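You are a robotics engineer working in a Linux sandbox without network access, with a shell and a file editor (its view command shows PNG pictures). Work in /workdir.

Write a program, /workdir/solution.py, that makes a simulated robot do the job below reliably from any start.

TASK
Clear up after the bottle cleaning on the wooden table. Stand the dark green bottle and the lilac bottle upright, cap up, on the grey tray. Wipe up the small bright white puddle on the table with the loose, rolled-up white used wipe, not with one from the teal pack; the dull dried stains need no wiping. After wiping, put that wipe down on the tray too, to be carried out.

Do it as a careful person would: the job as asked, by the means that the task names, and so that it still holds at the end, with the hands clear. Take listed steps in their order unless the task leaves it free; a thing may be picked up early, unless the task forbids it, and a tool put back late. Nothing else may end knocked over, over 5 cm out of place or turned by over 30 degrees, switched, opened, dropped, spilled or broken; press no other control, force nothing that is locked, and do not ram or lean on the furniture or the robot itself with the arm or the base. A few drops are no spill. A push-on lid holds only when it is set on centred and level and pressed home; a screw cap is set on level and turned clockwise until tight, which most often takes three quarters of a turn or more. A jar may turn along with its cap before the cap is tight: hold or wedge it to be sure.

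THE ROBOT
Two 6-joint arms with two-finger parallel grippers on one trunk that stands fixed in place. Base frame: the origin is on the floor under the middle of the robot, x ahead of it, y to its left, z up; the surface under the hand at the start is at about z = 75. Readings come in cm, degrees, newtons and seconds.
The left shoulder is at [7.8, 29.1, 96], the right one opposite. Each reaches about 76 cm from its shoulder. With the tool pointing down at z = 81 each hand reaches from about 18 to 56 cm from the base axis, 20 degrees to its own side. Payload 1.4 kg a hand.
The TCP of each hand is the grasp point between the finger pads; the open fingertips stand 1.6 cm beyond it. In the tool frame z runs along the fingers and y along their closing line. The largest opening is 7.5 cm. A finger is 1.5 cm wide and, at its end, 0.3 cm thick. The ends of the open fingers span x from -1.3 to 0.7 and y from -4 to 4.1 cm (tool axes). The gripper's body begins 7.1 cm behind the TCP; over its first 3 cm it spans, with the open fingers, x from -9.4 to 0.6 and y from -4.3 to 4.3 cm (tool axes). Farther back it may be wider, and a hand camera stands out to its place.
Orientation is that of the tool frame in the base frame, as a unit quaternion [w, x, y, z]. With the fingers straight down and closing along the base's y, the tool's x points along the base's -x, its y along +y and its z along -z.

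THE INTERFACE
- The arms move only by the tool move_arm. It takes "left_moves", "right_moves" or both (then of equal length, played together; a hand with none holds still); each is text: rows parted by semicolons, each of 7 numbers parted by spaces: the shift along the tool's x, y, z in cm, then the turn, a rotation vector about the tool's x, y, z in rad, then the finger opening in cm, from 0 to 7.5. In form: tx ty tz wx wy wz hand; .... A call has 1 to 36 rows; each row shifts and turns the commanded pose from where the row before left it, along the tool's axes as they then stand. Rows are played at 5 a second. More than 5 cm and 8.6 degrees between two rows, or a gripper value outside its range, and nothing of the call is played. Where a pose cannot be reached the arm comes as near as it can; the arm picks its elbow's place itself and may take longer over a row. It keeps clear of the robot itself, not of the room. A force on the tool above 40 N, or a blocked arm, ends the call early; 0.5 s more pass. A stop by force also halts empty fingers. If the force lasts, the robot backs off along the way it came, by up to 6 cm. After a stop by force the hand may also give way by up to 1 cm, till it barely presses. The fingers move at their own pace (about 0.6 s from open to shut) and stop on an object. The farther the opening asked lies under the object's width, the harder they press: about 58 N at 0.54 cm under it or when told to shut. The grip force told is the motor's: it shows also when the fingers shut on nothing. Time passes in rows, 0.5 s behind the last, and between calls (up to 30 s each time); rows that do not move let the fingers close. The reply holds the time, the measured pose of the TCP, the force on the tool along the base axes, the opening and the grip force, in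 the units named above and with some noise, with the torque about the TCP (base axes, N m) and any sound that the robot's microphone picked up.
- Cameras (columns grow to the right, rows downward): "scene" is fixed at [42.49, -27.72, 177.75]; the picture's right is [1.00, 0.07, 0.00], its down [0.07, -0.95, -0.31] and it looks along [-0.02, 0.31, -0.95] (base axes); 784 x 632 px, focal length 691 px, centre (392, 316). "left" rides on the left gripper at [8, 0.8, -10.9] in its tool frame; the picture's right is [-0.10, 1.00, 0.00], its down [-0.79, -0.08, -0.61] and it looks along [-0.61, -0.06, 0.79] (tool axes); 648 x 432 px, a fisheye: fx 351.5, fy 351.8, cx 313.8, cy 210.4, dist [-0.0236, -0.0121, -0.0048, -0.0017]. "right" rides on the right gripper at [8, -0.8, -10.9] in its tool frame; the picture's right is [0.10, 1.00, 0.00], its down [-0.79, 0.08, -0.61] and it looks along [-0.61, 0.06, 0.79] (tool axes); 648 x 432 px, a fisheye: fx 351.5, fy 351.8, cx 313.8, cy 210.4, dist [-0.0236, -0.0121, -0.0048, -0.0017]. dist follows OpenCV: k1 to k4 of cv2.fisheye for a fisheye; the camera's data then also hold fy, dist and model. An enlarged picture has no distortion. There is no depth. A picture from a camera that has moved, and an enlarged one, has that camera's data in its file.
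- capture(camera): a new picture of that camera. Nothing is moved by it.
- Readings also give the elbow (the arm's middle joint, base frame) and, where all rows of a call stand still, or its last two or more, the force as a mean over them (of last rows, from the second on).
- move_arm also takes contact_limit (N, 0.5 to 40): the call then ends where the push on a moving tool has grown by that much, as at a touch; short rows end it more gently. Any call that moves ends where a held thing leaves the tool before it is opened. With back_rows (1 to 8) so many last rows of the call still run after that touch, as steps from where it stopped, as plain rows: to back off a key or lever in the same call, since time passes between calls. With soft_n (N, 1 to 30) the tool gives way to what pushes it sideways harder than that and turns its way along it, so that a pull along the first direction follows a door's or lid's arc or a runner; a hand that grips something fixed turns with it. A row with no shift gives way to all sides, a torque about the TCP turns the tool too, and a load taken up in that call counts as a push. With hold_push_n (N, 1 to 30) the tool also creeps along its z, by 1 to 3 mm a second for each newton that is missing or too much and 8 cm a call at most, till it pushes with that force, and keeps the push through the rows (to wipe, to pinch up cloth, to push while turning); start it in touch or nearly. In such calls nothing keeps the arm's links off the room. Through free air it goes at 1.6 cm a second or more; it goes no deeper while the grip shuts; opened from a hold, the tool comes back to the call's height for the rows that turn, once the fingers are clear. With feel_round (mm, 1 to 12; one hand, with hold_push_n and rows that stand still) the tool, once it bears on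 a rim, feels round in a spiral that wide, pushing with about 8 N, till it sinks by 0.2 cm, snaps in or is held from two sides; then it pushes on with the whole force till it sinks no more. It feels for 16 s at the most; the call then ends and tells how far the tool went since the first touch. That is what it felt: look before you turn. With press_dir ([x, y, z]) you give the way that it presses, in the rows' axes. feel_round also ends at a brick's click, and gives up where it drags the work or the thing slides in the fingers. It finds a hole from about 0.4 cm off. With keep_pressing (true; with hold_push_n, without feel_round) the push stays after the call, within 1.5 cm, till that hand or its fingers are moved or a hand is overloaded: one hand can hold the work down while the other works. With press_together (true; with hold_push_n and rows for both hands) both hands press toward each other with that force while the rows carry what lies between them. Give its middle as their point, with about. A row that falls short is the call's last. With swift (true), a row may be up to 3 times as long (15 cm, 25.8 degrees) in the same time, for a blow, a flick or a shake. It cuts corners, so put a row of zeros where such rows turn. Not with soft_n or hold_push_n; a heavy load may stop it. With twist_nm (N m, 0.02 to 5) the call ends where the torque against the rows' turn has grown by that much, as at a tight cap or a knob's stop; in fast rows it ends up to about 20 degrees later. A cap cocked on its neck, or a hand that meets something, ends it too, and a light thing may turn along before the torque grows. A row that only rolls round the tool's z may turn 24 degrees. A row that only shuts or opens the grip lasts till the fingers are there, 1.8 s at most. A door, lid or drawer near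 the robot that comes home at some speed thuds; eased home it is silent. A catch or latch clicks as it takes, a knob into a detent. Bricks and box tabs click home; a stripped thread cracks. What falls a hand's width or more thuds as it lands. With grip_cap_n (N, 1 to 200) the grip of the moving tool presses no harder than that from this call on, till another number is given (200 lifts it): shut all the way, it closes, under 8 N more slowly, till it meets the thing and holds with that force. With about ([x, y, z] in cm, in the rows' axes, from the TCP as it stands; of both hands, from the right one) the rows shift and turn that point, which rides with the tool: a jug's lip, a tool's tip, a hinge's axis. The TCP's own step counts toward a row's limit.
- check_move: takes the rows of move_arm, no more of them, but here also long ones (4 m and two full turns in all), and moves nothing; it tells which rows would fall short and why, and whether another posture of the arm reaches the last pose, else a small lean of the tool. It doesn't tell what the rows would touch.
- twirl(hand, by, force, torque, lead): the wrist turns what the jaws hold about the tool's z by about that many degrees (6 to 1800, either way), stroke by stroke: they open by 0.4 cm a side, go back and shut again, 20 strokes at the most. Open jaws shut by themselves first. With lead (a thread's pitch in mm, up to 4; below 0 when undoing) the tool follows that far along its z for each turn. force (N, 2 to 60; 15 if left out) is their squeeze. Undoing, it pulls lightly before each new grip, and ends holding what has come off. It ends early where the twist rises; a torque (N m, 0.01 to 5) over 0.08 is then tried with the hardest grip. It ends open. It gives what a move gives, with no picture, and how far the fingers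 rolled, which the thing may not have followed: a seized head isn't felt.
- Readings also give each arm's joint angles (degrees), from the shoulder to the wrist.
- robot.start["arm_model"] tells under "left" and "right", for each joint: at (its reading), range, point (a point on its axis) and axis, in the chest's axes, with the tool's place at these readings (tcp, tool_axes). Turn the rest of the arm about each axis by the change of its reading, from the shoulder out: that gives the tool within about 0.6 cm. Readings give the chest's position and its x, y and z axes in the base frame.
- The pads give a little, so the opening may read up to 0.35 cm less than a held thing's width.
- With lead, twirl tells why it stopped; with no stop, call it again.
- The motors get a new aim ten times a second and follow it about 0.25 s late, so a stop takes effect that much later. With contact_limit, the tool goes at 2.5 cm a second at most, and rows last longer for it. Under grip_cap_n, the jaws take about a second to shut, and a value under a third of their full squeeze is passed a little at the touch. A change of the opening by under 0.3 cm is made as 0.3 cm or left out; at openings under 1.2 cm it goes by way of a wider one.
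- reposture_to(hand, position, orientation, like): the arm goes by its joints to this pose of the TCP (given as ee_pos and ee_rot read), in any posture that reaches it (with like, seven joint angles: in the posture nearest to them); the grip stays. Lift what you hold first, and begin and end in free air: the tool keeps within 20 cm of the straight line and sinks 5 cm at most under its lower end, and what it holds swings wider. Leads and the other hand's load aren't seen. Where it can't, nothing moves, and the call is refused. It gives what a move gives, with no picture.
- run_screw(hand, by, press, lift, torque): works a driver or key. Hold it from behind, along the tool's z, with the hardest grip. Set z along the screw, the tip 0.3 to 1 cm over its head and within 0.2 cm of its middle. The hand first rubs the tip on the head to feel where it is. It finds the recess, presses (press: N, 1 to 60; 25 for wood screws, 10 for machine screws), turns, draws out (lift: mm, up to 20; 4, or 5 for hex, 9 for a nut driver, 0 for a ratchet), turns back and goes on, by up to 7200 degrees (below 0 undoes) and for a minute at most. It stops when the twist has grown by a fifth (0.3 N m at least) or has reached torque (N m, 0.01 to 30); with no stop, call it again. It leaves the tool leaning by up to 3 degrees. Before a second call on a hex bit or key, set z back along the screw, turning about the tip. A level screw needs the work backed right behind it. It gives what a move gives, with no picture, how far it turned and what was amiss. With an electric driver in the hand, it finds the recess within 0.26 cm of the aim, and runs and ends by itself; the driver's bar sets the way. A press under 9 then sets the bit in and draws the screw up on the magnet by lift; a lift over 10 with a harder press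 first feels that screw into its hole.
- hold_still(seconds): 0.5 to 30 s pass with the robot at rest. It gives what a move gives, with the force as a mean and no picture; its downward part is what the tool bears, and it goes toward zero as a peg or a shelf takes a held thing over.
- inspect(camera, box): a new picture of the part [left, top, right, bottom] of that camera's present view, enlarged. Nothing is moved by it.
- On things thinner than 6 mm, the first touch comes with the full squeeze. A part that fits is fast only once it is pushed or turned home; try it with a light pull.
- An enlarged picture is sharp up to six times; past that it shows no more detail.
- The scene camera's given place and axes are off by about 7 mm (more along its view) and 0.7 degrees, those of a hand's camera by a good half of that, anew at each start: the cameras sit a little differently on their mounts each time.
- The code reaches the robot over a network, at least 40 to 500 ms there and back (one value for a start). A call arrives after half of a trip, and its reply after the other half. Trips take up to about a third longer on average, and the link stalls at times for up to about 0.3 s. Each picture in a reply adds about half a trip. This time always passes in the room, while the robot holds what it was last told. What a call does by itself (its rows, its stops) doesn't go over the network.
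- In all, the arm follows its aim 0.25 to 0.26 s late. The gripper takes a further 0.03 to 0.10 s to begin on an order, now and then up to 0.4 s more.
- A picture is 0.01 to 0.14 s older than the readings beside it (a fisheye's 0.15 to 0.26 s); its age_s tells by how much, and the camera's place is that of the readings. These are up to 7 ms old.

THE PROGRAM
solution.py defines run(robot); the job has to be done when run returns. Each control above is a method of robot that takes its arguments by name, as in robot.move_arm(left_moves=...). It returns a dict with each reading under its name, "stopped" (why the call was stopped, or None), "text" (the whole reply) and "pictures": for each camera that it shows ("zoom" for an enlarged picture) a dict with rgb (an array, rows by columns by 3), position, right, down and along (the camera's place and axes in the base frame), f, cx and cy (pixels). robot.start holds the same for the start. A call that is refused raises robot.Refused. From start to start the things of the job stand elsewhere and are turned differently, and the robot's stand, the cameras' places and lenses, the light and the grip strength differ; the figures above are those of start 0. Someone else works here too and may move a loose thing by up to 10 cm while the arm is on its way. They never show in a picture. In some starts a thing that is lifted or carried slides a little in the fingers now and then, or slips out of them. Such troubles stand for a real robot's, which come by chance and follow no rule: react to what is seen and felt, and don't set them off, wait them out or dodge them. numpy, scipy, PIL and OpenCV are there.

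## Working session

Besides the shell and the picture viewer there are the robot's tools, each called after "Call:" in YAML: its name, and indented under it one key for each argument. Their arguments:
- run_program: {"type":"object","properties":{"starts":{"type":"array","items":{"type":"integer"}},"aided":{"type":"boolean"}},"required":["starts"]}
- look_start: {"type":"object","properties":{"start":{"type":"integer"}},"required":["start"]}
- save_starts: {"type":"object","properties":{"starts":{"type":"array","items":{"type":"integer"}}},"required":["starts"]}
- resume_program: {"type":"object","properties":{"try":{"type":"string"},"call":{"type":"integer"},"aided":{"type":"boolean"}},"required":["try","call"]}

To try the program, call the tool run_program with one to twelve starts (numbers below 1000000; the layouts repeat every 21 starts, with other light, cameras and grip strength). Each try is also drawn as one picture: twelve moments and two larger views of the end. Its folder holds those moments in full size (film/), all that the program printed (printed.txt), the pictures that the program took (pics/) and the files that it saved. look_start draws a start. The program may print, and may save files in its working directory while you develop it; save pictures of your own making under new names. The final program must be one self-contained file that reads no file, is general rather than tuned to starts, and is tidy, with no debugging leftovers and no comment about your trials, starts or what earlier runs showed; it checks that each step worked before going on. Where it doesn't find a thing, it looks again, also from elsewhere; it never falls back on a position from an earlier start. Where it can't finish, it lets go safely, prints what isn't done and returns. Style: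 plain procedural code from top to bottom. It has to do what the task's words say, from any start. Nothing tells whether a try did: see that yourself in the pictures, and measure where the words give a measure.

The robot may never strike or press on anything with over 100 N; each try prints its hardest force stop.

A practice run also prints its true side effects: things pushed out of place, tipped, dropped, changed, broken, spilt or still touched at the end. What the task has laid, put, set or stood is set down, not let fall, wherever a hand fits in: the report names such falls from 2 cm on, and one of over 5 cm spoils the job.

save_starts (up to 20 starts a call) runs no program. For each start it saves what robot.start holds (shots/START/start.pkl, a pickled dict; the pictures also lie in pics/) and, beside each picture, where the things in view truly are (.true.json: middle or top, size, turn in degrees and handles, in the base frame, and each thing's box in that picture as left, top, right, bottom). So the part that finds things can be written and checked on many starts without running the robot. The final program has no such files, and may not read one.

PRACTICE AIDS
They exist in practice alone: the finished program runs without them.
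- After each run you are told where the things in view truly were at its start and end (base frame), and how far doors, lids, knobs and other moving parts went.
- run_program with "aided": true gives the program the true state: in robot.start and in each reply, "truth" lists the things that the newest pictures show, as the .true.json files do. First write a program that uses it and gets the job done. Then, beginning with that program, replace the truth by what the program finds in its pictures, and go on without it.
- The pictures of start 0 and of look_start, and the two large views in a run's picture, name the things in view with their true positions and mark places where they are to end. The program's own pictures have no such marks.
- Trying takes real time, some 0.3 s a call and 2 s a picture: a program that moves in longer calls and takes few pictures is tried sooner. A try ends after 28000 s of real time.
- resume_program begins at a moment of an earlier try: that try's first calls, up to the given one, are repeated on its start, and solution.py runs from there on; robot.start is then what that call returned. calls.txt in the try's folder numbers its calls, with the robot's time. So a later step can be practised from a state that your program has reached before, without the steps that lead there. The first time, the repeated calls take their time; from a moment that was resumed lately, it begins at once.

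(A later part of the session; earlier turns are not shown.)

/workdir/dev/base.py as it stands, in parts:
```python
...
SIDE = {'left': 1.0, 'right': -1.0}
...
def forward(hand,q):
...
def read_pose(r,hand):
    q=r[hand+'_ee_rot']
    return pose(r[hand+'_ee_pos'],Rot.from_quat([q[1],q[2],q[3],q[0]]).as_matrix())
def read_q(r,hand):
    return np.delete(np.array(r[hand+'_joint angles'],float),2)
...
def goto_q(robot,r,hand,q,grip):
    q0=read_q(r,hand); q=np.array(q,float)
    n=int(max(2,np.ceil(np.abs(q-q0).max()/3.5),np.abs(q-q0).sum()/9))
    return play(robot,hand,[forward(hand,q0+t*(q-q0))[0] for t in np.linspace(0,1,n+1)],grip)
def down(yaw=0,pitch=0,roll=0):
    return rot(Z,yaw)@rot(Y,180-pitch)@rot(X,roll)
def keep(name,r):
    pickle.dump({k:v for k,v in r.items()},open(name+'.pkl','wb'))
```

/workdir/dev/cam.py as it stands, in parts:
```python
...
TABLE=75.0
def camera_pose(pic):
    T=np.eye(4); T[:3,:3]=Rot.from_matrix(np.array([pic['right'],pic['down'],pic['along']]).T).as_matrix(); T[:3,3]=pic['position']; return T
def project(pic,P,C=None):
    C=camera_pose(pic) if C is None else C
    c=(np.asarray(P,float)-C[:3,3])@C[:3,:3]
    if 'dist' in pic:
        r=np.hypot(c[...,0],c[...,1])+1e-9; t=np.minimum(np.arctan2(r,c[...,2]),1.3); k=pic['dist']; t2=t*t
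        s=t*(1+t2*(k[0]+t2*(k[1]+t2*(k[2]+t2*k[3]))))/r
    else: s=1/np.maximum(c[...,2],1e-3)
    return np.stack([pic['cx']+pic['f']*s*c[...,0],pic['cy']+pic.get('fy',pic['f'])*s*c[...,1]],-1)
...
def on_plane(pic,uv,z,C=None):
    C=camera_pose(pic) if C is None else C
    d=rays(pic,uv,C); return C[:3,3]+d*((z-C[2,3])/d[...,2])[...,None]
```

View /workdir/dev/t.png

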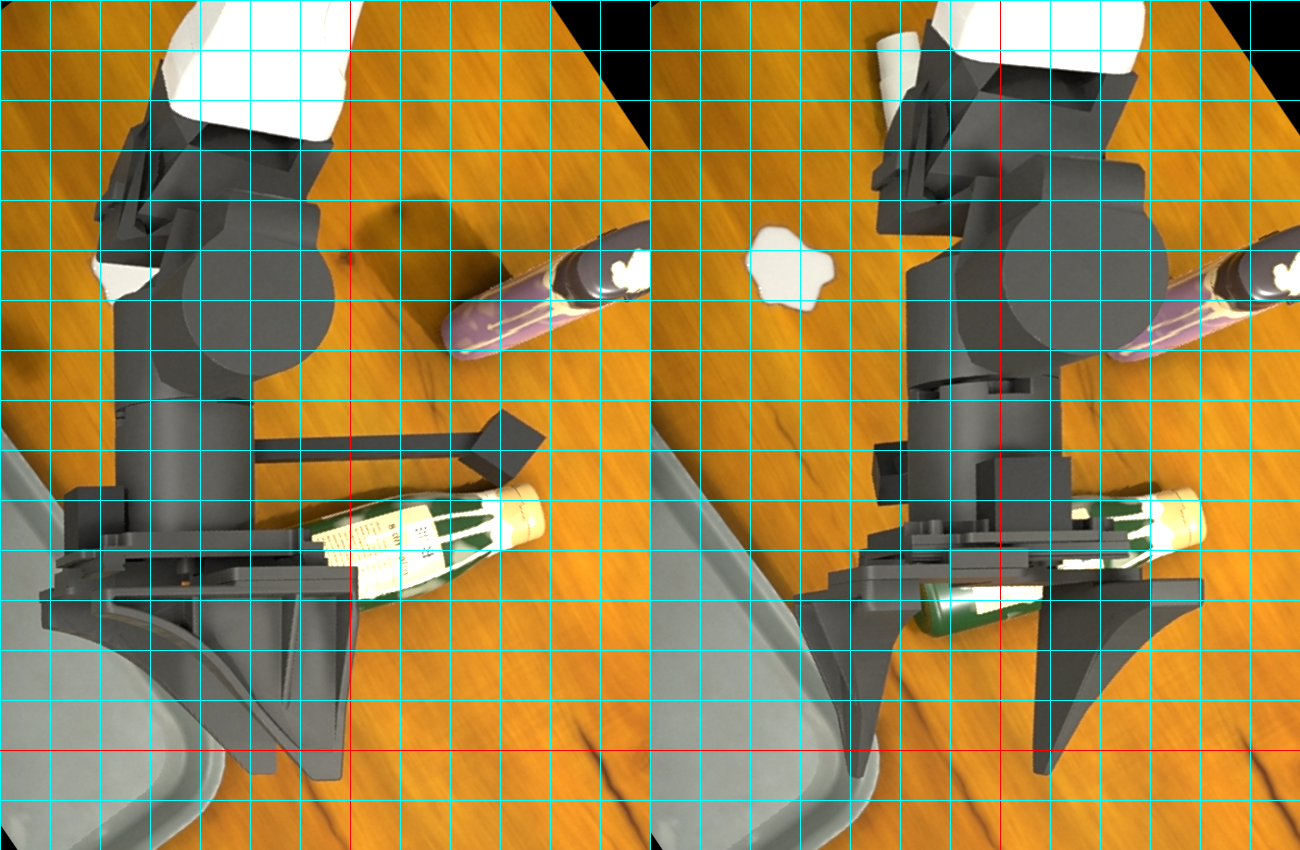

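View /workdir/dev/t2.png

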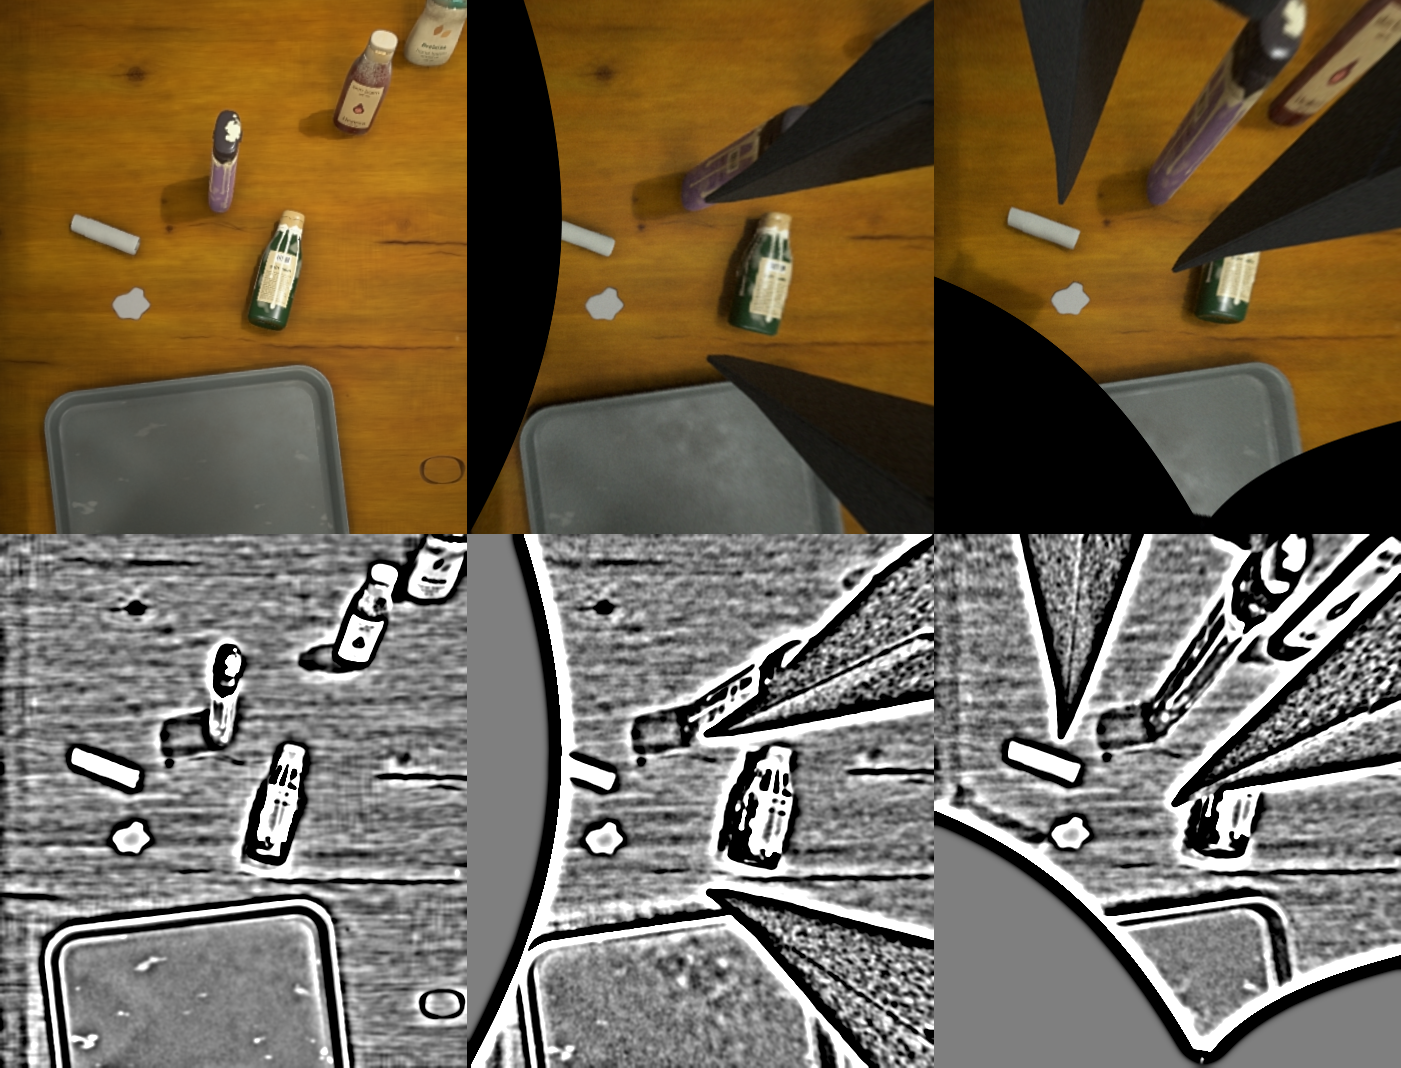

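```bash
cd /workdir
cat > dev/reg.py <<'E'
from cam import *
CELL=0.2
GX,GY=np.meshgrid(np.arange(10,100,CELL),np.arange(-55,70,CELL))
GRID=np.stack([GX,GY,np.full_like(GX,TABLE)],-1)
def wood_mask(rgb):
    hsv=cv2.cvtColor(cv2.GaussianBlur(rgb,(0,0),0.8),cv2.COLOR_RGB2HSV)
    return (hsv[...,0]>=9)&(hsv[...,0]<=27)&(hsv[...,1]>150)&(hsv[...,2]>35)
def grain(pic,C=None):
    C=camera_pose(pic) if C is None else C
    uv=project(pic,GRID,C).astype(np.float32)
    rgb=pic['rgb']
    g=np.log(rgb[...,:2].astype(np.float32).sum(-1)+10)
    ok=cv2.erode(wood_mask(rgb).astype(np.uint8),np.ones((5,5),np.uint8))
    d=GRID-C[:3,3]; dist=np.linalg.norm(d,axis=-1)
    m=cv2.remap(ok,uv[...,0],uv[...,1],0).astype(np.float32)
    if 'dist' in pic: m*=(d@C[:3,2]>0.55*dist)&(-d[...,2]>0.3*dist)
    g=cv2.remap(cv2.GaussianBlur(g,(0,0),0.7),uv[...,0],uv[...,1],1)
    blur=lambda a,s: cv2.GaussianBlur(a*m,(0,0),s)/(cv2.GaussianBlur(m,(0,0),s)+1e-6)
    hp=blur(g,0.9)-blur(g,3.5)
    return (hp/np.sqrt(blur(hp*hp,6)+0.004**2)*m).astype(np.float32),m
def moved(C,x):
    D=C.copy(); D[:3,:3]=Rot.from_rotvec(np.radians(x[3:])).as_matrix()@C[:3,:3]; D[:3,3]+=x[:3]; return D
def register(ref,pic,C0=None,verbose=False):
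    A,MA=ref
    C0=camera_pose(pic) if C0 is None else C0
    x=np.zeros(6); rng=np.random.default_rng(0)
    prior=np.diag(1/np.array([1.5,1.5,1.0,4,4,4])**2)
    for reach,tol in ((24,0.5),(8,0.3),(4,0.2)):
        C=moved(C0,x); B,MB=grain(pic,C); h=18
        P,D,W=[],[],[]
        for i in range(h+reach,B.shape[0]-h-reach,14):
            for j in range(h+reach,B.shape[1]-h-reach,14):
                m=MB[i-h:i+h,j-h:j+h]
                if m.mean()<0.5 or MA[i-h:i+h,j-h:j+h].mean()<0.4: continue
                b=B[i-h:i+h,j-h:j+h]; a=A[i-h-reach:i+h+reach,j-h-reach:j+h+reach]
                s=cv2.matchTemplate(a,b,cv2.TM_CCORR)/np.sqrt((np.maximum(cv2.matchTemplate(a*a,m,cv2.TM_CCORR),0)+20)*(b*b).sum())
                v,u=np.unravel_index(s.argmax(),s.shape)
                if s[v,u]<0.35 or not(0<u<2*reach and 0<v<2*reach): continue
                n=s[v-1:v+2,u-1:u+2]
                H=-np.array([[n[1,0]+n[1,2]-2*n[1,1],(n[0,0]+n[2,2]-n[0,2]-n[2,0])/4],[0,n[0,1]+n[2,1]-2*n[1,1]]]); H[1,0]=H[0,1]
                if np.linalg.det(H)<=1e-6: continue
                sub=np.clip(np.linalg.solve(H,[(n[1,2]-n[1,0])/2,(n[2,1]-n[0,1])/2]),-1,1)
                cy,cx=[(m.sum(k)@np.arange(2*h))/m.sum()-h for k in (1,0)]
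                P.append(GRID[i,j]+[cx*CELL,cy*CELL,0]); D.append((np.array([u,v])-reach+sub)*CELL); W.append(np.linalg.cholesky(H/np.trace(H)+0.05*np.eye(2)).T)
        if len(P)<8: return None
        P,D,W=map(np.array,(P,D,W)); uv=project(pic,P,C)
        J=np.stack([(on_plane(pic,uv,TABLE,moved(C0,x+0.01*e))-P)[:,:2]/0.01 for e in np.eye(6)],-1)
        J=W@J; D=(W@D[...,None])[...,0]
        def solve(w):
            Hh=np.einsum('n,nia,nib->ab',w,J,J)/0.15**2+prior
            return np.linalg.solve(Hh,np.einsum('n,nia,ni->a',w,J,D)/0.15**2-prior@x),Hh
        best=None
        for _ in range(150 if reach>10 else 1):
            w=np.zeros(len(P)); w[rng.choice(len(P),4,replace=False)]=1
            dx=solve(w)[0] if reach>10 else np.zeros(6)
            e=np.linalg.norm(J@dx-D,axis=1); sc=np.exp(-(e/tol)**2).sum()
            if best is None or sc>best[0]: best=(sc,dx)
        dx=best[1]
        for _ in range(6):
            w=np.exp(-(np.linalg.norm(J@dx-D,axis=1)/tol)**2); dx,Hh=solve(w)
        x=x+dx
        if verbose: print(reach,len(P),w.sum().round(1),x.round(2))
    return moved(C0,x),w.sum(),len(P),np.sqrt(np.diag(np.linalg.inv(Hh)))
E
cat > dev/t3.py <<'E'
import sys,time; sys.path.insert(0,'dev')
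from base import *; from reg import *
np.set_printoptions(suppress=True,precision=2,linewidth=200)
def show(tag,ref,r,hand):
    pic=r['pictures'][hand]; t=time.time(); o=register(ref,pic)
    if o is None: print(tag,'fail'); return
    T=read_pose(r,hand); E=o[0]@np.linalg.inv(camera_pose(pic)); Tt=E@T
    rv=np.degrees(Rot.from_matrix(E[:3,:3]).as_rotvec())
    print(tag,'dtcp',Tt[:3,3]-T[:3,3],'rot',rv,'tool',rv@T[:3,:3],'n %.0f/%d'%o[1:3],o[3],'%.1fs'%(time.time()-t))
ref=grain(pickle.load(open('runs/004_start0/scene.pkl','rb'))['pictures']['scene'])
for i in range(7): show(i,ref,pickle.load(open(f'runs/004_start0/h{i}.pkl','rb')),'left')
for s in range(24):
    st=pickle.load(open(f'shots/{s}/start.pkl','rb')); ref=grain(st['pictures']['scene'])
    for h in SIDE: show(f'{s:2d} {h[0]}',ref,st,h)
E
python3 dev/t3.py
```

```text
0 dtcp [-0.91 -0.43 -0.6 ] rot [ 0.9  -0.64 -0.98] tool [-0.89 -0.64  0.99] n 363/400 [0.03 0.03 0.03 0.03 0.04 0.02] 0.8s
1 dtcp [-0.81 -0.33 -0.48] rot [ 0.93 -0.52 -0.98] tool [-1.05 -0.17  0.98] n 174/198 [0.04 0.03 0.03 0.04 0.05 0.04] 0.4s
2 dtcp [-0.49 -0.19 -0.53] rot [ 1.17 -0.68 -0.95] tool [-0.89  1.02  0.95] n 202/221 [0.06 0.04 0.04 0.08 0.05 0.04] 0.5s
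3 dtcp [-0.67 -0.23 -0.86] rot [ 1.55 -0.5  -0.56] tool [-1.13  0.37  1.26] n 201/215 [0.05 0.05 0.06 0.03 0.07 0.06] 0.4s
4 dtcp [-0.33 -0.27 -0.65] rot [ 1.72 -0.16  0.05] tool [-0.73  0.96  1.23] n 17/17 [0.42 0.69 0.62 0.51 1.09 1.13] 0.2s
5 dtcp [-0.94 -0.9  -0.64] rot [ 1.01 -0.78 -1.34] tool [ 0.16 -1.27  1.34] n 317/368 [0.04 0.02 0.03 0.03 0.03 0.03] 0.7s
6 dtcp [-0.97 -0.6  -0.59] rot [ 0.88 -0.65 -1.27] tool [-0.88 -0.66  1.27] n 363/408 [0.04 0.03 0.03 0.03 0.04 0.02] 0.8s
 0 l dtcp [-0.88 -0.46 -0.58] rot [ 0.84 -0.63 -1.06] tool [-0.85 -0.63  1.06] n 309/346 [0.04 0.04 0.04 0.04 0.04 0.03] 0.6s
 0 r dtcp [-0.34 -0.34  0.23] rot [-0.64 -0.3  -0.97] tool [ 0.64 -0.3   0.96] n 222/254 [0.06 0.04 0.05 0.04 0.03 0.04] 0.5s
 1 l dtcp [-0.64  0.09  0.06] rot [-1.26  3.75  6.31] tool [ 1.2   3.68 -6.36] n 215/250 [0.06 0.08 0.06 0.09 0.07 0.04] 0.5s
 1 r dtcp [-1.19  1.01 -0.23] rot [ 0.48 -3.47 -2.01] tool [-0.45 -3.48  2.  ] n 259/296 [0.05 0.03 0.04 0.02 0.04 0.03] 0.5s
 2 l dtcp [-1.03  1.56  0.92] rot [-0.39  2.27 -1.6 ] tool [0.4  2.28 1.58] n 226/254 [0.04 0.05 0.04 0.05 0.05 0.04] 0.5s
 2 r dtcp [-0.69  0.36  0.53] rot [-0.21  0.14 -0.06] tool [0.21 0.14 0.06] n 210/236 [0.05 0.03 0.03 0.02 0.05 0.04] 0.5s
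 3 l dtcp [ 0.26 -0.12 -0.21] rot [ 0.99 -1.47 -0.46] tool [-1.   -1.47  0.47] n 238/281 [0.04 0.03 0.04 0.03 0.06 0.03] 0.6s
 3 r dtcp [-0.65  0.24  0.35] rot [ 1.11 -0.35  1.77] tool [-1.12 -0.36 -1.76] n 265/314 [0.04 0.03 0.02 0.02 0.03 0.03] 0.6s
 4 l dtcp [-0.54  0.11  0.85] rot [-0.89  3.54 -3.77] tool [0.88 3.5  3.82] n 317/350 [0.05 0.03 0.03 0.04 0.04 0.03] 0.7s
 4 r dtcp [-0.67  0.64  0.48] rot [-0.5   0.9  -1.11] tool [0.5  0.9  1.11] n 387/427 [0.04 0.03 0.02 0.02 0.04 0.02] 0.8s
 5 l dtcp [ 0.07 -1.82 -0.87] rot [0.41 2.68 0.43] tool [-0.41  2.68 -0.4 ] n 323/391 [0.04 0.03 0.03 0.03 0.03 0.02] 0.7s
 5 r dtcp [-1.02  0.85 -0.2 ] rot [ 1.52 -3.56 -0.35] tool [-1.51 -3.56  0.34] n 339/388 [0.04 0.03 0.04 0.03 0.03 0.03] 0.6s
 6 l dtcp [ 1.09  0.01 -0.6 ] rot [ 0.06 -0.99  0.16] tool [-0.06 -0.99 -0.17] n 273/312 [0.05 0.05 0.04 0.06 0.06 0.03] 0.6s
 6 r dtcp [ 0.02  0.67 -0.28] rot [ 0.88  2.62 -1.9 ] tool [-0.89  2.62  1.9 ] n 244/298 [0.05 0.04 0.03 0.03 0.05 0.04] 0.5s
 7 l dtcp [-0.45  0.12  0.97] rot [ 2.57 -0.72 -4.19] tool [-2.55 -0.77  4.2 ] n 195/218 [0.05 0.05 0.05 0.06 0.07 0.04] 0.4s
 7 r dtcp [ 0.11 -1.5   0.49] rot [-3.8   1.02  3.4 ] tool [ 3.76  1.04 -3.44] n 208/242 [0.04 0.03 0.02 0.02 0.04 0.03] 0.5s
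 8 l dtcp [-0.29 -0.07 -0.15] rot [-0.69  0.84 -0.63] tool [0.69 0.84 0.63] n 350/388 [0.03 0.02 0.02 0.02 0.04 0.02] 0.7s
 8 r dtcp [-0.19 -0.06  0.17] rot [-0.4  -3.1   5.58] tool [ 0.42 -3.08 -5.59] n 365/423 [0.03 0.02 0.02 0.01 0.03 0.02] 0.7s
 9 l dtcp [-0.69  1.37 -0.35] rot [1.87 1.69 4.46] tool [-1.88  1.67 -4.46] n 273/337 [0.04 0.03 0.03 0.04 0.04 0.03] 0.6s
 9 r dtcp [-0.58  1.1  -0.35] rot [ 3.34  0.17 -0.71] tool [-3.34  0.16  0.73] n 229/264 [0.05 0.03 0.03 0.03 0.04 0.04] 0.5s
10 l dtcp [0.67 0.98 0.14] rot [-0.18 -0.52 -1.13] tool [ 0.18 -0.52  1.13] n 248/265 [0.04 0.05 0.04 0.06 0.06 0.04] 0.5s
10 r dtcp [ 1.11  0.37 -0.16] rot [-1.44  1.97 -2.59] tool [1.45 1.97 2.59] n 237/262 [0.04 0.03 0.02 0.02 0.05 0.03] 0.5s
11 l dtcp [-1.5   0.15  0.18] rot [ 1.53 -0.11 -2.16] tool [-1.52 -0.12  2.17] n 267/309 [0.04 0.03 0.03 0.03 0.05 0.03] 0.6s
11 r dtcp [-1.29  0.12 -0.37] rot [-0.17  0.3   3.  ] tool [ 0.17  0.33 -3.  ] n 272/322 [0.04 0.03 0.02 0.02 0.04 0.03] 0.6s
12 l dtcp [-0.5   0.78  0.79] rot [-3.48 -0.79  0.99] tool [ 3.48 -0.78 -0.99] n 232/272 [0.04 0.05 0.04 0.05 0.06 0.04] 0.5s
12 r dtcp [-0.01  1.63  0.22] rot [ 3.26 -1.99 -0.58] tool [-3.26 -2.    0.54] n 251/289 [0.06 0.03 0.03 0.03 0.05 0.04] 0.6s
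13 l dtcp [-0.92  3.2   0.9 ] rot [ 1.77  0.59 -4.5 ] tool [-1.75  0.6   4.51] n 243/291 [0.05 0.05 0.05 0.06 0.07 0.04] 0.6s
13 r dtcp [-0.47  0.86  0.91] rot [-5.71  1.35  1.86] tool [ 5.7   1.4  -1.86] n 231/280 [0.04 0.04 0.02 0.03 0.05 0.03] 0.5s
14 l dtcp [-0.91  0.36  0.18] rot [ 0.   -0.93  0.28] tool [-0.   -0.93 -0.28] n 271/296 [0.04 0.04 0.04 0.05 0.05 0.03] 0.5s
14 r dtcp [-0.88 -1.1  -0.26] rot [-3.32  2.23 -1.36] tool [3.32 2.23 1.34] n 267/308 [0.04 0.03 0.02 0.03 0.03 0.03] 0.6s
15 l dtcp [-2.13  1.13  0.22] rot [ 0.87  2.19 -2.79] tool [-0.85  2.2   2.79] n 308/363 [0.03 0.02 0.03 0.02 0.05 0.02] 0.6s
15 r dtcp [-1.1   0.06 -0.41] rot [-3.75  1.66 -0.66] tool [3.75 1.65 0.68] n 346/386 [0.03 0.03 0.02 0.02 0.03 0.02] 0.7s
16 l dtcp [1.85 0.25 0.01] rot [-0.49 -0.64  3.19] tool [ 0.49 -0.63 -3.19] n 267/317 [0.03 0.04 0.03 0.02 0.04 0.03] 0.6s
16 r dtcp [ 2.4   0.15 -0.78] rot [ 1.51  1.22 -1.04] tool [-1.52  1.2   1.04] n 166/196 [0.04 0.04 0.04 0.03 0.05 0.03] 0.4s
17 l dtcp [-0.55  0.48  0.35] rot [ 0.17 -1.75  3.44] tool [-0.15 -1.77 -3.43] n 289/324 [0.05 0.05 0.04 0.05 0.05 0.03] 0.6s
17 r dtcp [ 0.85 -0.53 -0.36] rot [-3.53 -1.47 -2.17] tool [ 3.54 -1.48  2.16] n 277/311 [0.04 0.03 0.02 0.02 0.04 0.03] 0.5s
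18 l dtcp [-1.53 -0.64 -0.39] rot [-0.41 -0.69 -0.48] tool [ 0.41 -0.69  0.48] n 312/360 [0.04 0.04 0.03 0.03 0.04 0.03] 0.6s
18 r dtcp [-0.25 -1.22 -0.36] rot [-1.71  2.88 -2.83] tool [1.7  2.86 2.86] n 281/310 [0.03 0.03 0.02 0.02 0.03 0.03] 0.5s
19 l dtcp [1.79 0.05 0.35] rot [ 1.59  2.5  -3.43] tool [-1.56  2.48  3.45] n 243/292 [0.05 0.03 0.03 0.03 0.06 0.03] 0.5s
19 r dtcp [ 1.69 -0.18 -0.41] rot [-1.09  0.62 -3.39] tool [1.08 0.6  3.4 ] n 291/328 [0.03 0.03 0.02 0.02 0.03 0.03] 0.6s
20 l dtcp [-1.15  1.01  0.24] rot [ 1.3  -1.05  1.61] tool [-1.3  -1.06 -1.6 ] n 396/444 [0.04 0.03 0.03 0.02 0.04 0.02] 0.7s
20 r dtcp [-1.6   0.27 -0.17] rot [-2.33 -0.16 -3.46] tool [ 2.35 -0.15  3.44] n 357/405 [0.03 0.03 0.02 0.02 0.03 0.02] 0.6s
21 l dtcp [ 1.08  0.44 -0.6 ] rot [ 0.22 -0.18 -1.01] tool [-0.22 -0.2   1.01] n 275/308 [0.05 0.04 0.04 0.04 0.04 0.03] 0.6s
21 r dtcp [ 0.12  1.1  -1.18] rot [-1.28  0.01 -0.9 ] tool [1.28 0.01 0.89] n 306/348 [0.04 0.03 0.03 0.02 0.04 0.03] 0.6s
22 l dtcp [ 0.8  -0.27 -0.33] rot [-1.35  3.82  6.  ] tool [ 1.32  3.77 -6.04] n 178/195 [0.05 0.06 0.05 0.08 0.08 0.04] 0.4s
22 r dtcp [ 0.09  0.07 -0.3 ] rot [ 0.1  -3.64 -1.99] tool [-0.09 -3.65  1.97] n 179/218 [0.05 0.04 0.03 0.03 0.06 0.04] 0.4s
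23 l dtcp [0.04 0.41 0.11] rot [ 0.64  2.31 -0.85] tool [-0.62  2.31  0.85] n 360/394 [0.04 0.03 0.03 0.02 0.04 0.02] 0.6s
23 r dtcp [ 0.58 -0.3   0.36] rot [-0.32 -0.84  0.66] tool [ 0.32 -0.84 -0.66] n 323/352 [0.03 0.02 0.02 0.01 0.03 0.03] 0.6s
```

```bash
cd /workdir; cat > dev/e2.py <<'E'
def run(robot):
    r=robot.start
    r=goto_q(robot,r,'right',[-40,-10,100,85,90,0],7.5)
    r=goto_q(robot,r,'left',[-20,-10,100,85,90,0],7.5)
    keep('scene',robot.capture(camera='scene'))
    Q=[[0,10,85,85,90,0],[20,20,75,85,90,80],[20,20,75,85,90,-80],[25,35,60,55,90,0],[35,40,50,70,60,0],[35,45,50,70,120,0],[40,55,45,50,65,-90],[45,50,55,50,115,90],[50,55,55,30,90,0],[45,60,45,70,90,0],[40,35,100,45,90,0],[30,20,75,85,90,0],[0,10,85,85,90,0]]
    for i,q in enumerate(Q):
        r=goto_q(robot,r,'left',q,7.5)
        r=robot.hold_still(seconds=0.5)
        print(np.round(read_q(r,'left')-q,1), r['left_ee_pos'], r['left_ft_force'])
        c=robot.capture(camera='left'); r['pictures']=c['pictures']; keep('h%d'%i,r)
E
cat dev/base.py dev/e2.py > solution.py; python3 - <<'E'
import sys; sys.path.insert(0,'/workdir/dev')
from base import *
for q in [[0,10,85,85,90,0],[20,20,75,85,90,80],[20,20,75,85,90,-80],[25,35,60,55,90,0],[35,40,50,70,60,0],[35,45,50,70,120,0],[40,55,45,50,65,-90],[45,50,55,50,115,90],[50,55,55,30,90,0],[45,60,45,70,90,0],[40,35,100,45,90,0],[30,20,75,85,90,0]]: print(forward('left',q)[0][:3,3].round(1))
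E
```

```text
[ 33.1  30.  101.8]
[ 37.6  13.9 100.6]
[ 40.6  22.1 100.6]
[51.5  8.8 98.4]
[ 39.5  -3.6 100.2]
[49.2  9.9 96.3]
[ 50.8 -11.5  91.7]
[49.  -8.7 90.4]
[ 45.  -16.5  87.2]
[39.8 -3.8 84.3]
[32.3  8.  80.5]
[ 33.3  14.2 100.6]
```

Call:
run_program:
  starts: [1,13,7,12]

```text
start 1: the program ran to its end; ended at 111 s after 44 calls; force stops 0; side effects: none; picture: runs/005_start1/film.png
truly, at the start (base frame, cm): dark green bottle middle [57.3, 19.1, 77.0], turned 166.0 degrees; tray top [42.3, -8.3, 75.4], turned 177.0 degrees; lilac bottle middle [41.8, 27.7, 82.3], turned 165.0 degrees; used wet wipe middle [32.0, 25.2, 75.9], its own corners [[27.1, 26.9, 76.6], [28.8, 25.8, 76.5], [29.5, 27.0, 75.1], [27.2, 28.1, 75.4]], 11% lying open; lilac bottle's flip lid middle [41.8, 27.7, 89.9], turned to -0.0 degrees (shut 0.0, open 150.0); bottle tray middle [42.3, -8.3, 76.1], turned 177.0 degrees; dark green bottle's flip lid middle [59.4, 27.1, 77.0], turned to -0.0 degrees (shut 0.0, open 150.0); dark red bottle's flip lid middle [68.6, 42.5, 91.2], turned to -0.0 degrees (shut 0.0, open 150.0)
truly, at the end (base frame, cm): dark green bottle middle [57.3, 19.1, 77.0], turned 166.0 degrees; tray top [42.3, -8.3, 75.4], turned 177.0 degrees; lilac bottle middle [41.8, 27.7, 82.3], turned 165.0 degrees; used wet wipe middle [32.0, 25.2, 75.9], its own corners [[27.1, 26.9, 76.6], [28.8, 25.8, 76.5], [29.5, 27.0, 75.1], [27.2, 28.1, 75.4]], 11% lying open; lilac bottle's flip lid middle [41.8, 27.7, 89.9], turned to -0.0 degrees (shut 0.0, open 150.0); dark green bottle's flip lid middle [59.4, 27.1, 77.0], turned to -0.0 degrees (shut 0.0, open 150.0); dark red bottle's flip lid middle [68.6, 42.5, 91.2], turned to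 -0.0 degrees (shut 0.0, open 150.0); small trash bin middle [53.0, -45.0, 83.1], turned -60.0 degrees; dark red bottle middle [68.6, 42.5, 83.0], turned -14.0 degrees
truly, parts that move: lilac bottle's flip lid turns from 0 (shut) to 150 (open) degrees: -0 at the start, -0 to -0 on the way, -0 at the end; dark green bottle's flip lid turns from 0 (shut) to 150 (open) degrees: -0 at the start, -0 to -0 on the way, -0 at the end; dark red bottle's flip lid turns from 0 (shut) to 150 (open) degrees: -0 at the start, -0 to -0 on the way, -0 at the end
[-0.5 -1.2  1.3 -0.5  0.   0.1] [32.75, 30.2, 101.82] [-3.2, 0.5, -2.2]
[-0.1 -0.1  0.   0.4 -0.2 -0.7] [37.41, 13.97, 100.7] [-3.8, 2.4, -2.8]
[ 0.1  0.4 -0.8  0.4  0.1  0.6] [40.61, 21.95, 100.75] [-1.9, 0.4, -1.1]
[ 0.  -0.4  0.1  0.  -0.1 -0.7] [51.51, 8.76, 98.75] [-2.3, 1.9, -0.4]
[ 0.  -0.2  0.1 -0.7  0.2  0.4] [39.76, -3.75, 100.33] [-1.0, 0.6, -0.2]
[ 0.1  0.1  0.6 -0.2 -0.8  0. ] [49.02, 9.68, 95.82] [2.1, -1.6, 1.5]
[-0.2 -0.3 -0.1  0.8  0.9  0.2] [50.88, -11.02, 91.93] [-5.4, 3.4, -1.9]
[ 0.   1.3  0.  -0.9 -0.8 -0.9] [48.92, -8.96, 89.22] [2.9, -2.6, -0.7]
[-0.2 -1.5  0.2 -0.3  0.5  0.4] [45.43, -16.55, 88.58] [1.3, -2.0, 0.9]
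[ 0.5 -0.2  0.5 -0.1 -0.3 -0.2] [39.32, -4.07, 84.32] [-6.1, 4.8, -0.6]
[ 0.   1.2 -0.3  0.   0.2  0.2] [32.17, 8.09, 79.91] [3.1, -3.2, -1.9]
[ 0.2 -0.1  0.6 -0.2  0.2 -0.1] [33.18, 14.25, 100.41] [-0.3, -1.1, -1.4]
[-0.4  0.6 -1.2  0.2 -0.4 -0.5] [33.51, 30.14, 102.0] [2.9, -0.7, 1.1]

start 13: the program ran to its end; ended at 88 s after 44 calls; force stops 0; side effects: none; picture: runs/005_start13/film.png
truly, at the start (base frame, cm): dark green bottle middle [57.3, 14.1, 77.0], turned 166.0 degrees; tray top [46.8, -13.8, 75.4], turned 4.0 degrees; lilac bottle middle [52.4, 36.4, 82.3], turned -136.0 degrees; used wet wipe middle [32.0, 20.2, 75.9], its own corners [[27.1, 21.9, 76.6], [28.8, 20.8, 76.5], [29.5, 22.0, 75.1], [27.2, 23.1, 75.4]], 11% lying open; bottle tray middle [46.8, -13.8, 76.1], turned 4.0 degrees; lilac bottle's flip lid middle [52.4, 36.4, 89.9], turned to -0.0 degrees (shut 0.0, open 150.0); dark green bottle's flip lid middle [59.4, 22.1, 77.0], turned to -0.0 degrees (shut 0.0, open 150.0)
truly, at the end (base frame, cm): dark green bottle middle [57.3, 14.1, 77.0], turned 166.0 degrees; tray top [46.8, -13.8, 75.4], turned 4.0 degrees; lilac bottle middle [52.4, 36.4, 82.3], turned -136.0 degrees; used wet wipe middle [32.0, 20.2, 75.9], its own corners [[27.1, 21.9, 76.6], [28.8, 20.8, 76.5], [29.5, 22.0, 75.1], [27.2, 23.1, 75.4]], 11% lying open; lilac bottle's flip lid middle [52.4, 36.4, 89.9], turned to -0.0 degrees (shut 0.0, open 150.0); dark green bottle's flip lid middle [59.4, 22.1, 77.0], turned to -0.0 degrees (shut 0.0, open 150.0); dark red bottle's flip lid middle [68.6, 37.5, 91.2], turned to -0.0 degrees (shut 0.0, open 150.0); small trash bin middle [53.0, -50.0, 83.1], turned -60.0 degrees; dark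 red bottle middle [68.6, 37.5, 83.0], turned -14.0 degrees
truly, parts that move: lilac bottle's flip lid turns from 0 (shut) to 150 (open) degrees: -0 at the start, -0 to -0 on the way, -0 at the end; dark green bottle's flip lid turns from 0 (shut) to 150 (open) degrees: -0 at the start, -0 to -0 on the way, -0 at the end; dark red bottle's flip lid turns from 0 (shut) to 150 (open) degrees: -0 at the start, -0 to -0 on the way, -0 at the end
[-0.3 -0.9  1.2 -0.3 -0.1 -0.2] [32.73, 30.12, 101.78] [-2.2, 0.0, -2.2]
[ 0.1 -0.2  0.1  0.2 -0.1 -0.4] [37.45, 13.89, 100.71] [-3.5, 1.2, -2.0]
[ 0.1  0.3 -0.5 -0.1  0.1  0.7] [40.73, 21.9, 100.62] [-1.2, 0.5, 0.1]
[-0.3 -0.3 -0.1  1.1 -0.3 -0.7] [51.27, 9.08, 98.63] [-4.2, 2.8, -1.7]
[ 0.2 -0.2  0.6 -1.8  0.5  0.6] [39.95, -4.0, 100.12] [-3.5, 3.1, -1.3]
[ 0.2 -0.4  0.2  0.2 -1.   0. ] [48.96, 9.6, 96.36] [-4.0, 3.2, -2.3]
[-0.2  0.8 -0.1  0.   0.9 -0.1] [51.03, -11.19, 90.97] [3.3, -1.5, 0.5]
[ 0.   0.9 -0.3  0.1 -0.7 -0.8] [48.81, -8.74, 89.56] [3.0, -1.6, -1.2]
[-0.1 -1.3 -0.1  0.2  1.   0.7] [45.41, -16.51, 88.56] [-2.2, 3.6, 0.2]
[ 0.4  0.2 -0.2 -0.6 -0.1 -0.6] [39.81, -4.24, 84.22] [-0.8, 0.4, 0.6]
[-0.2  1.  -0.4  1.   0.1 -0.4] [32.11, 8.34, 80.18] [2.3, -3.7, -0.8]
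[ 0.2 -0.1  1.2 -0.7  0.   0.2] [33.14, 14.18, 100.21] [-0.7, -0.9, -1.5]
[-0.5 -0.1 -0.6  0.1 -0.6 -0.3] [33.26, 30.08, 102.09] [3.5, 0.2, -0.2]

start 7: the program ran to its end; ended at 93 s after 44 calls; force stops 0; side effects: none; picture: runs/005_start7/film.png
truly, at the start (base frame, cm): dark green bottle middle [57.3, 14.1, 77.0], turned 166.0 degrees; tray top [44.6, -16.0, 75.4], turned -8.0 degrees; lilac bottle middle [42.4, 31.9, 82.3], turned -7.0 degrees; used wet wipe middle [32.0, 20.2, 75.9], its own corners [[27.1, 21.9, 76.6], [28.8, 20.8, 76.5], [29.5, 22.0, 75.1], [27.2, 23.1, 75.4]], 11% lying open; lilac bottle's flip lid middle [42.4, 31.9, 89.9], turned to -0.0 degrees (shut 0.0, open 150.0); bottle tray middle [44.6, -16.0, 76.1], turned -8.0 degrees; dark green bottle's flip lid middle [59.4, 22.1, 77.0], turned to -0.0 degrees (shut 0.0, open 150.0); dark red bottle's flip lid middle [68.6, 37.5, 91.2], turned to -0.0 degrees (shut 0.0, open 150.0); dark red bottle middle [68.6, 37.5, 83.0], turned -14.0 degrees
truly, at the end (base frame, cm): dark green bottle middle [57.3, 14.1, 77.0], turned 166.0 degrees; tray top [44.6, -16.0, 75.4], turned -8.0 degrees; lilac bottle middle [42.4, 31.9, 82.3], turned -7.0 degrees; used wet wipe middle [32.0, 20.2, 75.9], its own corners [[27.1, 21.9, 76.6], [28.8, 20.8, 76.5], [29.5, 22.0, 75.1], [27.2, 23.1, 75.4]], 11% lying open; lilac bottle's flip lid middle [42.4, 31.9, 89.9], turned to -0.0 degrees (shut 0.0, open 150.0); dark green bottle's flip lid middle [59.4, 22.1, 77.0], turned to -0.0 degrees (shut 0.0, open 150.0); dark red bottle's flip lid middle [68.6, 37.5, 91.2], turned to -0.0 degrees (shut 0.0, open 150.0); small trash bin middle [53.0, -50.0, 83.1], turned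 -60.0 degrees; dark red bottle middle [68.6, 37.5, 83.0], turned -14.0 degrees; bottle tray middle [44.6, -16.0, 76.1], turned -8.0 degrees
truly, parts that move: lilac bottle's flip lid turns from 0 (shut) to 150 (open) degrees: -0 at the start, -0 to -0 on the way, -0 at the end; dark green bottle's flip lid turns from 0 (shut) to 150 (open) degrees: -0 at the start, -0 to -0 on the way, -0 at the end; dark red bottle's flip lid turns from 0 (shut) to 150 (open) degrees: -0 at the start, -0 to -0 on the way, -0 at the end
[-0.4 -1.4  1.5 -0.3 -0.1 -0.1] [32.55, 30.18, 101.84] [-2.9, 0.4, -2.1]
[-0.1 -0.2 -0.1  0.1 -0.3 -0.4] [37.51, 13.91, 100.77] [-2.6, 2.2, -1.7]
[ 0.2  0.7 -1.   0.6  0.1  0.6] [40.65, 21.89, 100.63] [-2.4, 0.9, -1.9]
[ 0.  -0.2 -0.2  0.7 -0.1 -0.6] [51.4, 8.91, 98.71] [-5.6, 3.4, -1.8]
[ 0.   0.  -0.1 -0.7  0.7  0.4] [39.9, -3.75, 100.21] [-4.7, 4.1, -3.1]
[ 0.1 -0.3  0.1 -0.1 -1.2 -0.1] [49.06, 9.55, 96.33] [0.2, 0.6, 1.7]
[-0.2  0.9 -1.   0.3  0.8  0.2] [51.15, -11.31, 91.39] [2.3, -0.1, 1.5]
[-0.1  0.7  0.9 -0.7 -0.8 -0.9] [48.7, -8.64, 89.19] [3.9, -2.9, -0.1]
[ 0.  -1.1 -0.1  0.   0.8  0.5] [45.3, -16.61, 88.38] [0.8, -0.8, 1.6]
[ 0.4 -0.3  0.2  0.2  0.2 -0.1] [39.54, -3.92, 84.52] [-6.1, 4.4, -0.2]
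[ 0.   1.8 -0.6 -0.1  0.1 -0.4] [32.25, 8.07, 79.67] [2.9, -3.7, -1.9]
[ 0.1  0.3 -0.1  0.2  0.1  0. ] [33.33, 14.25, 100.52] [0.0, 0.2, -2.3]
[-0.6 -0.8  0.4 -0.1 -0.4 -0.1] [32.91, 30.19, 102.0] [2.8, -0.2, 1.6]

start 12: the program ran to its end; ended at 91 s after 44 calls; force stops 0; side effects: none; picture: runs/005_start12/film.png
truly, at the start (base frame, cm): dark green bottle middle [57.3, 14.1, 77.0], turned 166.0 degrees; tray top [44.4, -18.5, 75.4], turned 178.0 degrees; lilac bottle middle [43.9, 37.7, 82.3], turned -114.0 degrees; used wet wipe middle [32.0, 20.2, 75.9], its own corners [[27.1, 21.9, 76.6], [28.8, 20.8, 76.5], [29.5, 22.0, 75.1], [27.2, 23.1, 75.4]], 11% lying open; lilac bottle's flip lid middle [43.9, 37.7, 89.9], turned to -0.0 degrees (shut 0.0, open 150.0); bottle tray middle [44.4, -18.5, 76.1], turned 178.0 degrees; dark green bottle's flip lid middle [59.4, 22.1, 77.0], turned to -0.0 degrees (shut 0.0, open 150.0); dark red bottle's flip lid middle [68.6, 37.5, 91.2], turned to -0.0 degrees (shut 0.0, open 150.0); dark red bottle middle [68.6, 37.5, 83.0], turned -14.0 degrees
truly, at the end (base frame, cm): dark green bottle middle [57.3, 14.1, 77.0], turned 166.0 degrees; tray top [44.4, -18.5, 75.4], turned 178.0 degrees; lilac bottle middle [43.9, 37.7, 82.3], turned -114.0 degrees; used wet wipe middle [32.0, 20.2, 75.9], its own corners [[27.1, 21.9, 76.6], [28.8, 20.8, 76.5], [29.5, 22.0, 75.1], [27.2, 23.1, 75.4]], 11% lying open; lilac bottle's flip lid middle [43.9, 37.7, 89.9], turned to -0.0 degrees (shut 0.0, open 150.0); dark green bottle's flip lid middle [59.4, 22.1, 77.0], turned to -0.0 degrees (shut 0.0, open 150.0); dark red bottle's flip lid middle [68.6, 37.5, 91.2], turned to -0.0 degrees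 (shut 0.0, open 150.0); small trash bin middle [53.0, -50.0, 83.1], turned -60.0 degrees; dark red bottle middle [68.6, 37.5, 83.0], turned -14.0 degrees; bottle tray middle [44.4, -18.5, 76.1], turned 178.0 degrees
truly, parts that move: lilac bottle's flip lid turns from 0 (shut) to 150 (open) degrees: -0 at the start, -0 to -0 on the way, -0 at the end; dark green bottle's flip lid turns from 0 (shut) to 150 (open) degrees: -0 at the start, -0 to -0 on the way, -0 at the end; dark red bottle's flip lid turns from 0 (shut) to 150 (open) degrees: -0 at the start, -0 to -0 on the way, -0 at the end
[-0.4 -1.3  0.2  0.6 -0.1 -0.3] [32.65, 30.19, 102.38] [-2.6, 1.4, -1.7]
[-0.4  0.4 -1.   0.4 -0.1 -0.4] [37.85, 14.01, 100.79] [-3.6, 1.7, -2.5]
[ 0.6  0.7 -0.7  0.3  0.1  1. ] [40.6, 21.69, 100.54] [0.9, 0.1, 0.2]
[-0.2 -1.   0.5  0.8 -0.1 -1. ] [51.15, 9.13, 98.9] [-4.7, 2.8, -1.8]
[ 0.1  0.1 -0.4 -1.   0.4  0.7] [39.96, -3.95, 100.35] [-3.0, 2.1, -0.9]
[ 0.1  0.1  0.  -0.2 -0.6  0. ] [49.2, 9.59, 96.15] [0.0, -0.1, 0.3]
[-0.1 -0.1  0.1  0.1  0.5  0.2] [50.87, -11.29, 91.74] [-4.0, 3.3, -0.6]
[ 0.1  1.1  0.6 -0.4 -0.5 -0.6] [48.64, -8.66, 88.97] [0.4, 0.6, -0.8]
[ 0.  -1.4 -0.3  0.3  0.5  0.5] [45.33, -16.62, 88.72] [-2.6, 4.5, -0.4]
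[ 0.   0.5 -0.7  0.2  0.  -0.6] [39.91, -3.86, 84.26] [-2.8, 1.3, 0.4]
[ 0.3  1.6 -0.8  0.7  0.   0.2] [32.01, 7.96, 79.95] [3.4, -3.4, -0.6]
[-0.3 -0.6  1.1 -0.8  0.1 -0.2] [33.37, 14.44, 100.47] [0.8, -0.6, -1.0]
[ 0.4 -0.3  0.   0.1 -0.2  0.2] [33.07, 29.72, 101.94] [4.4, -0.8, 1.4]
```

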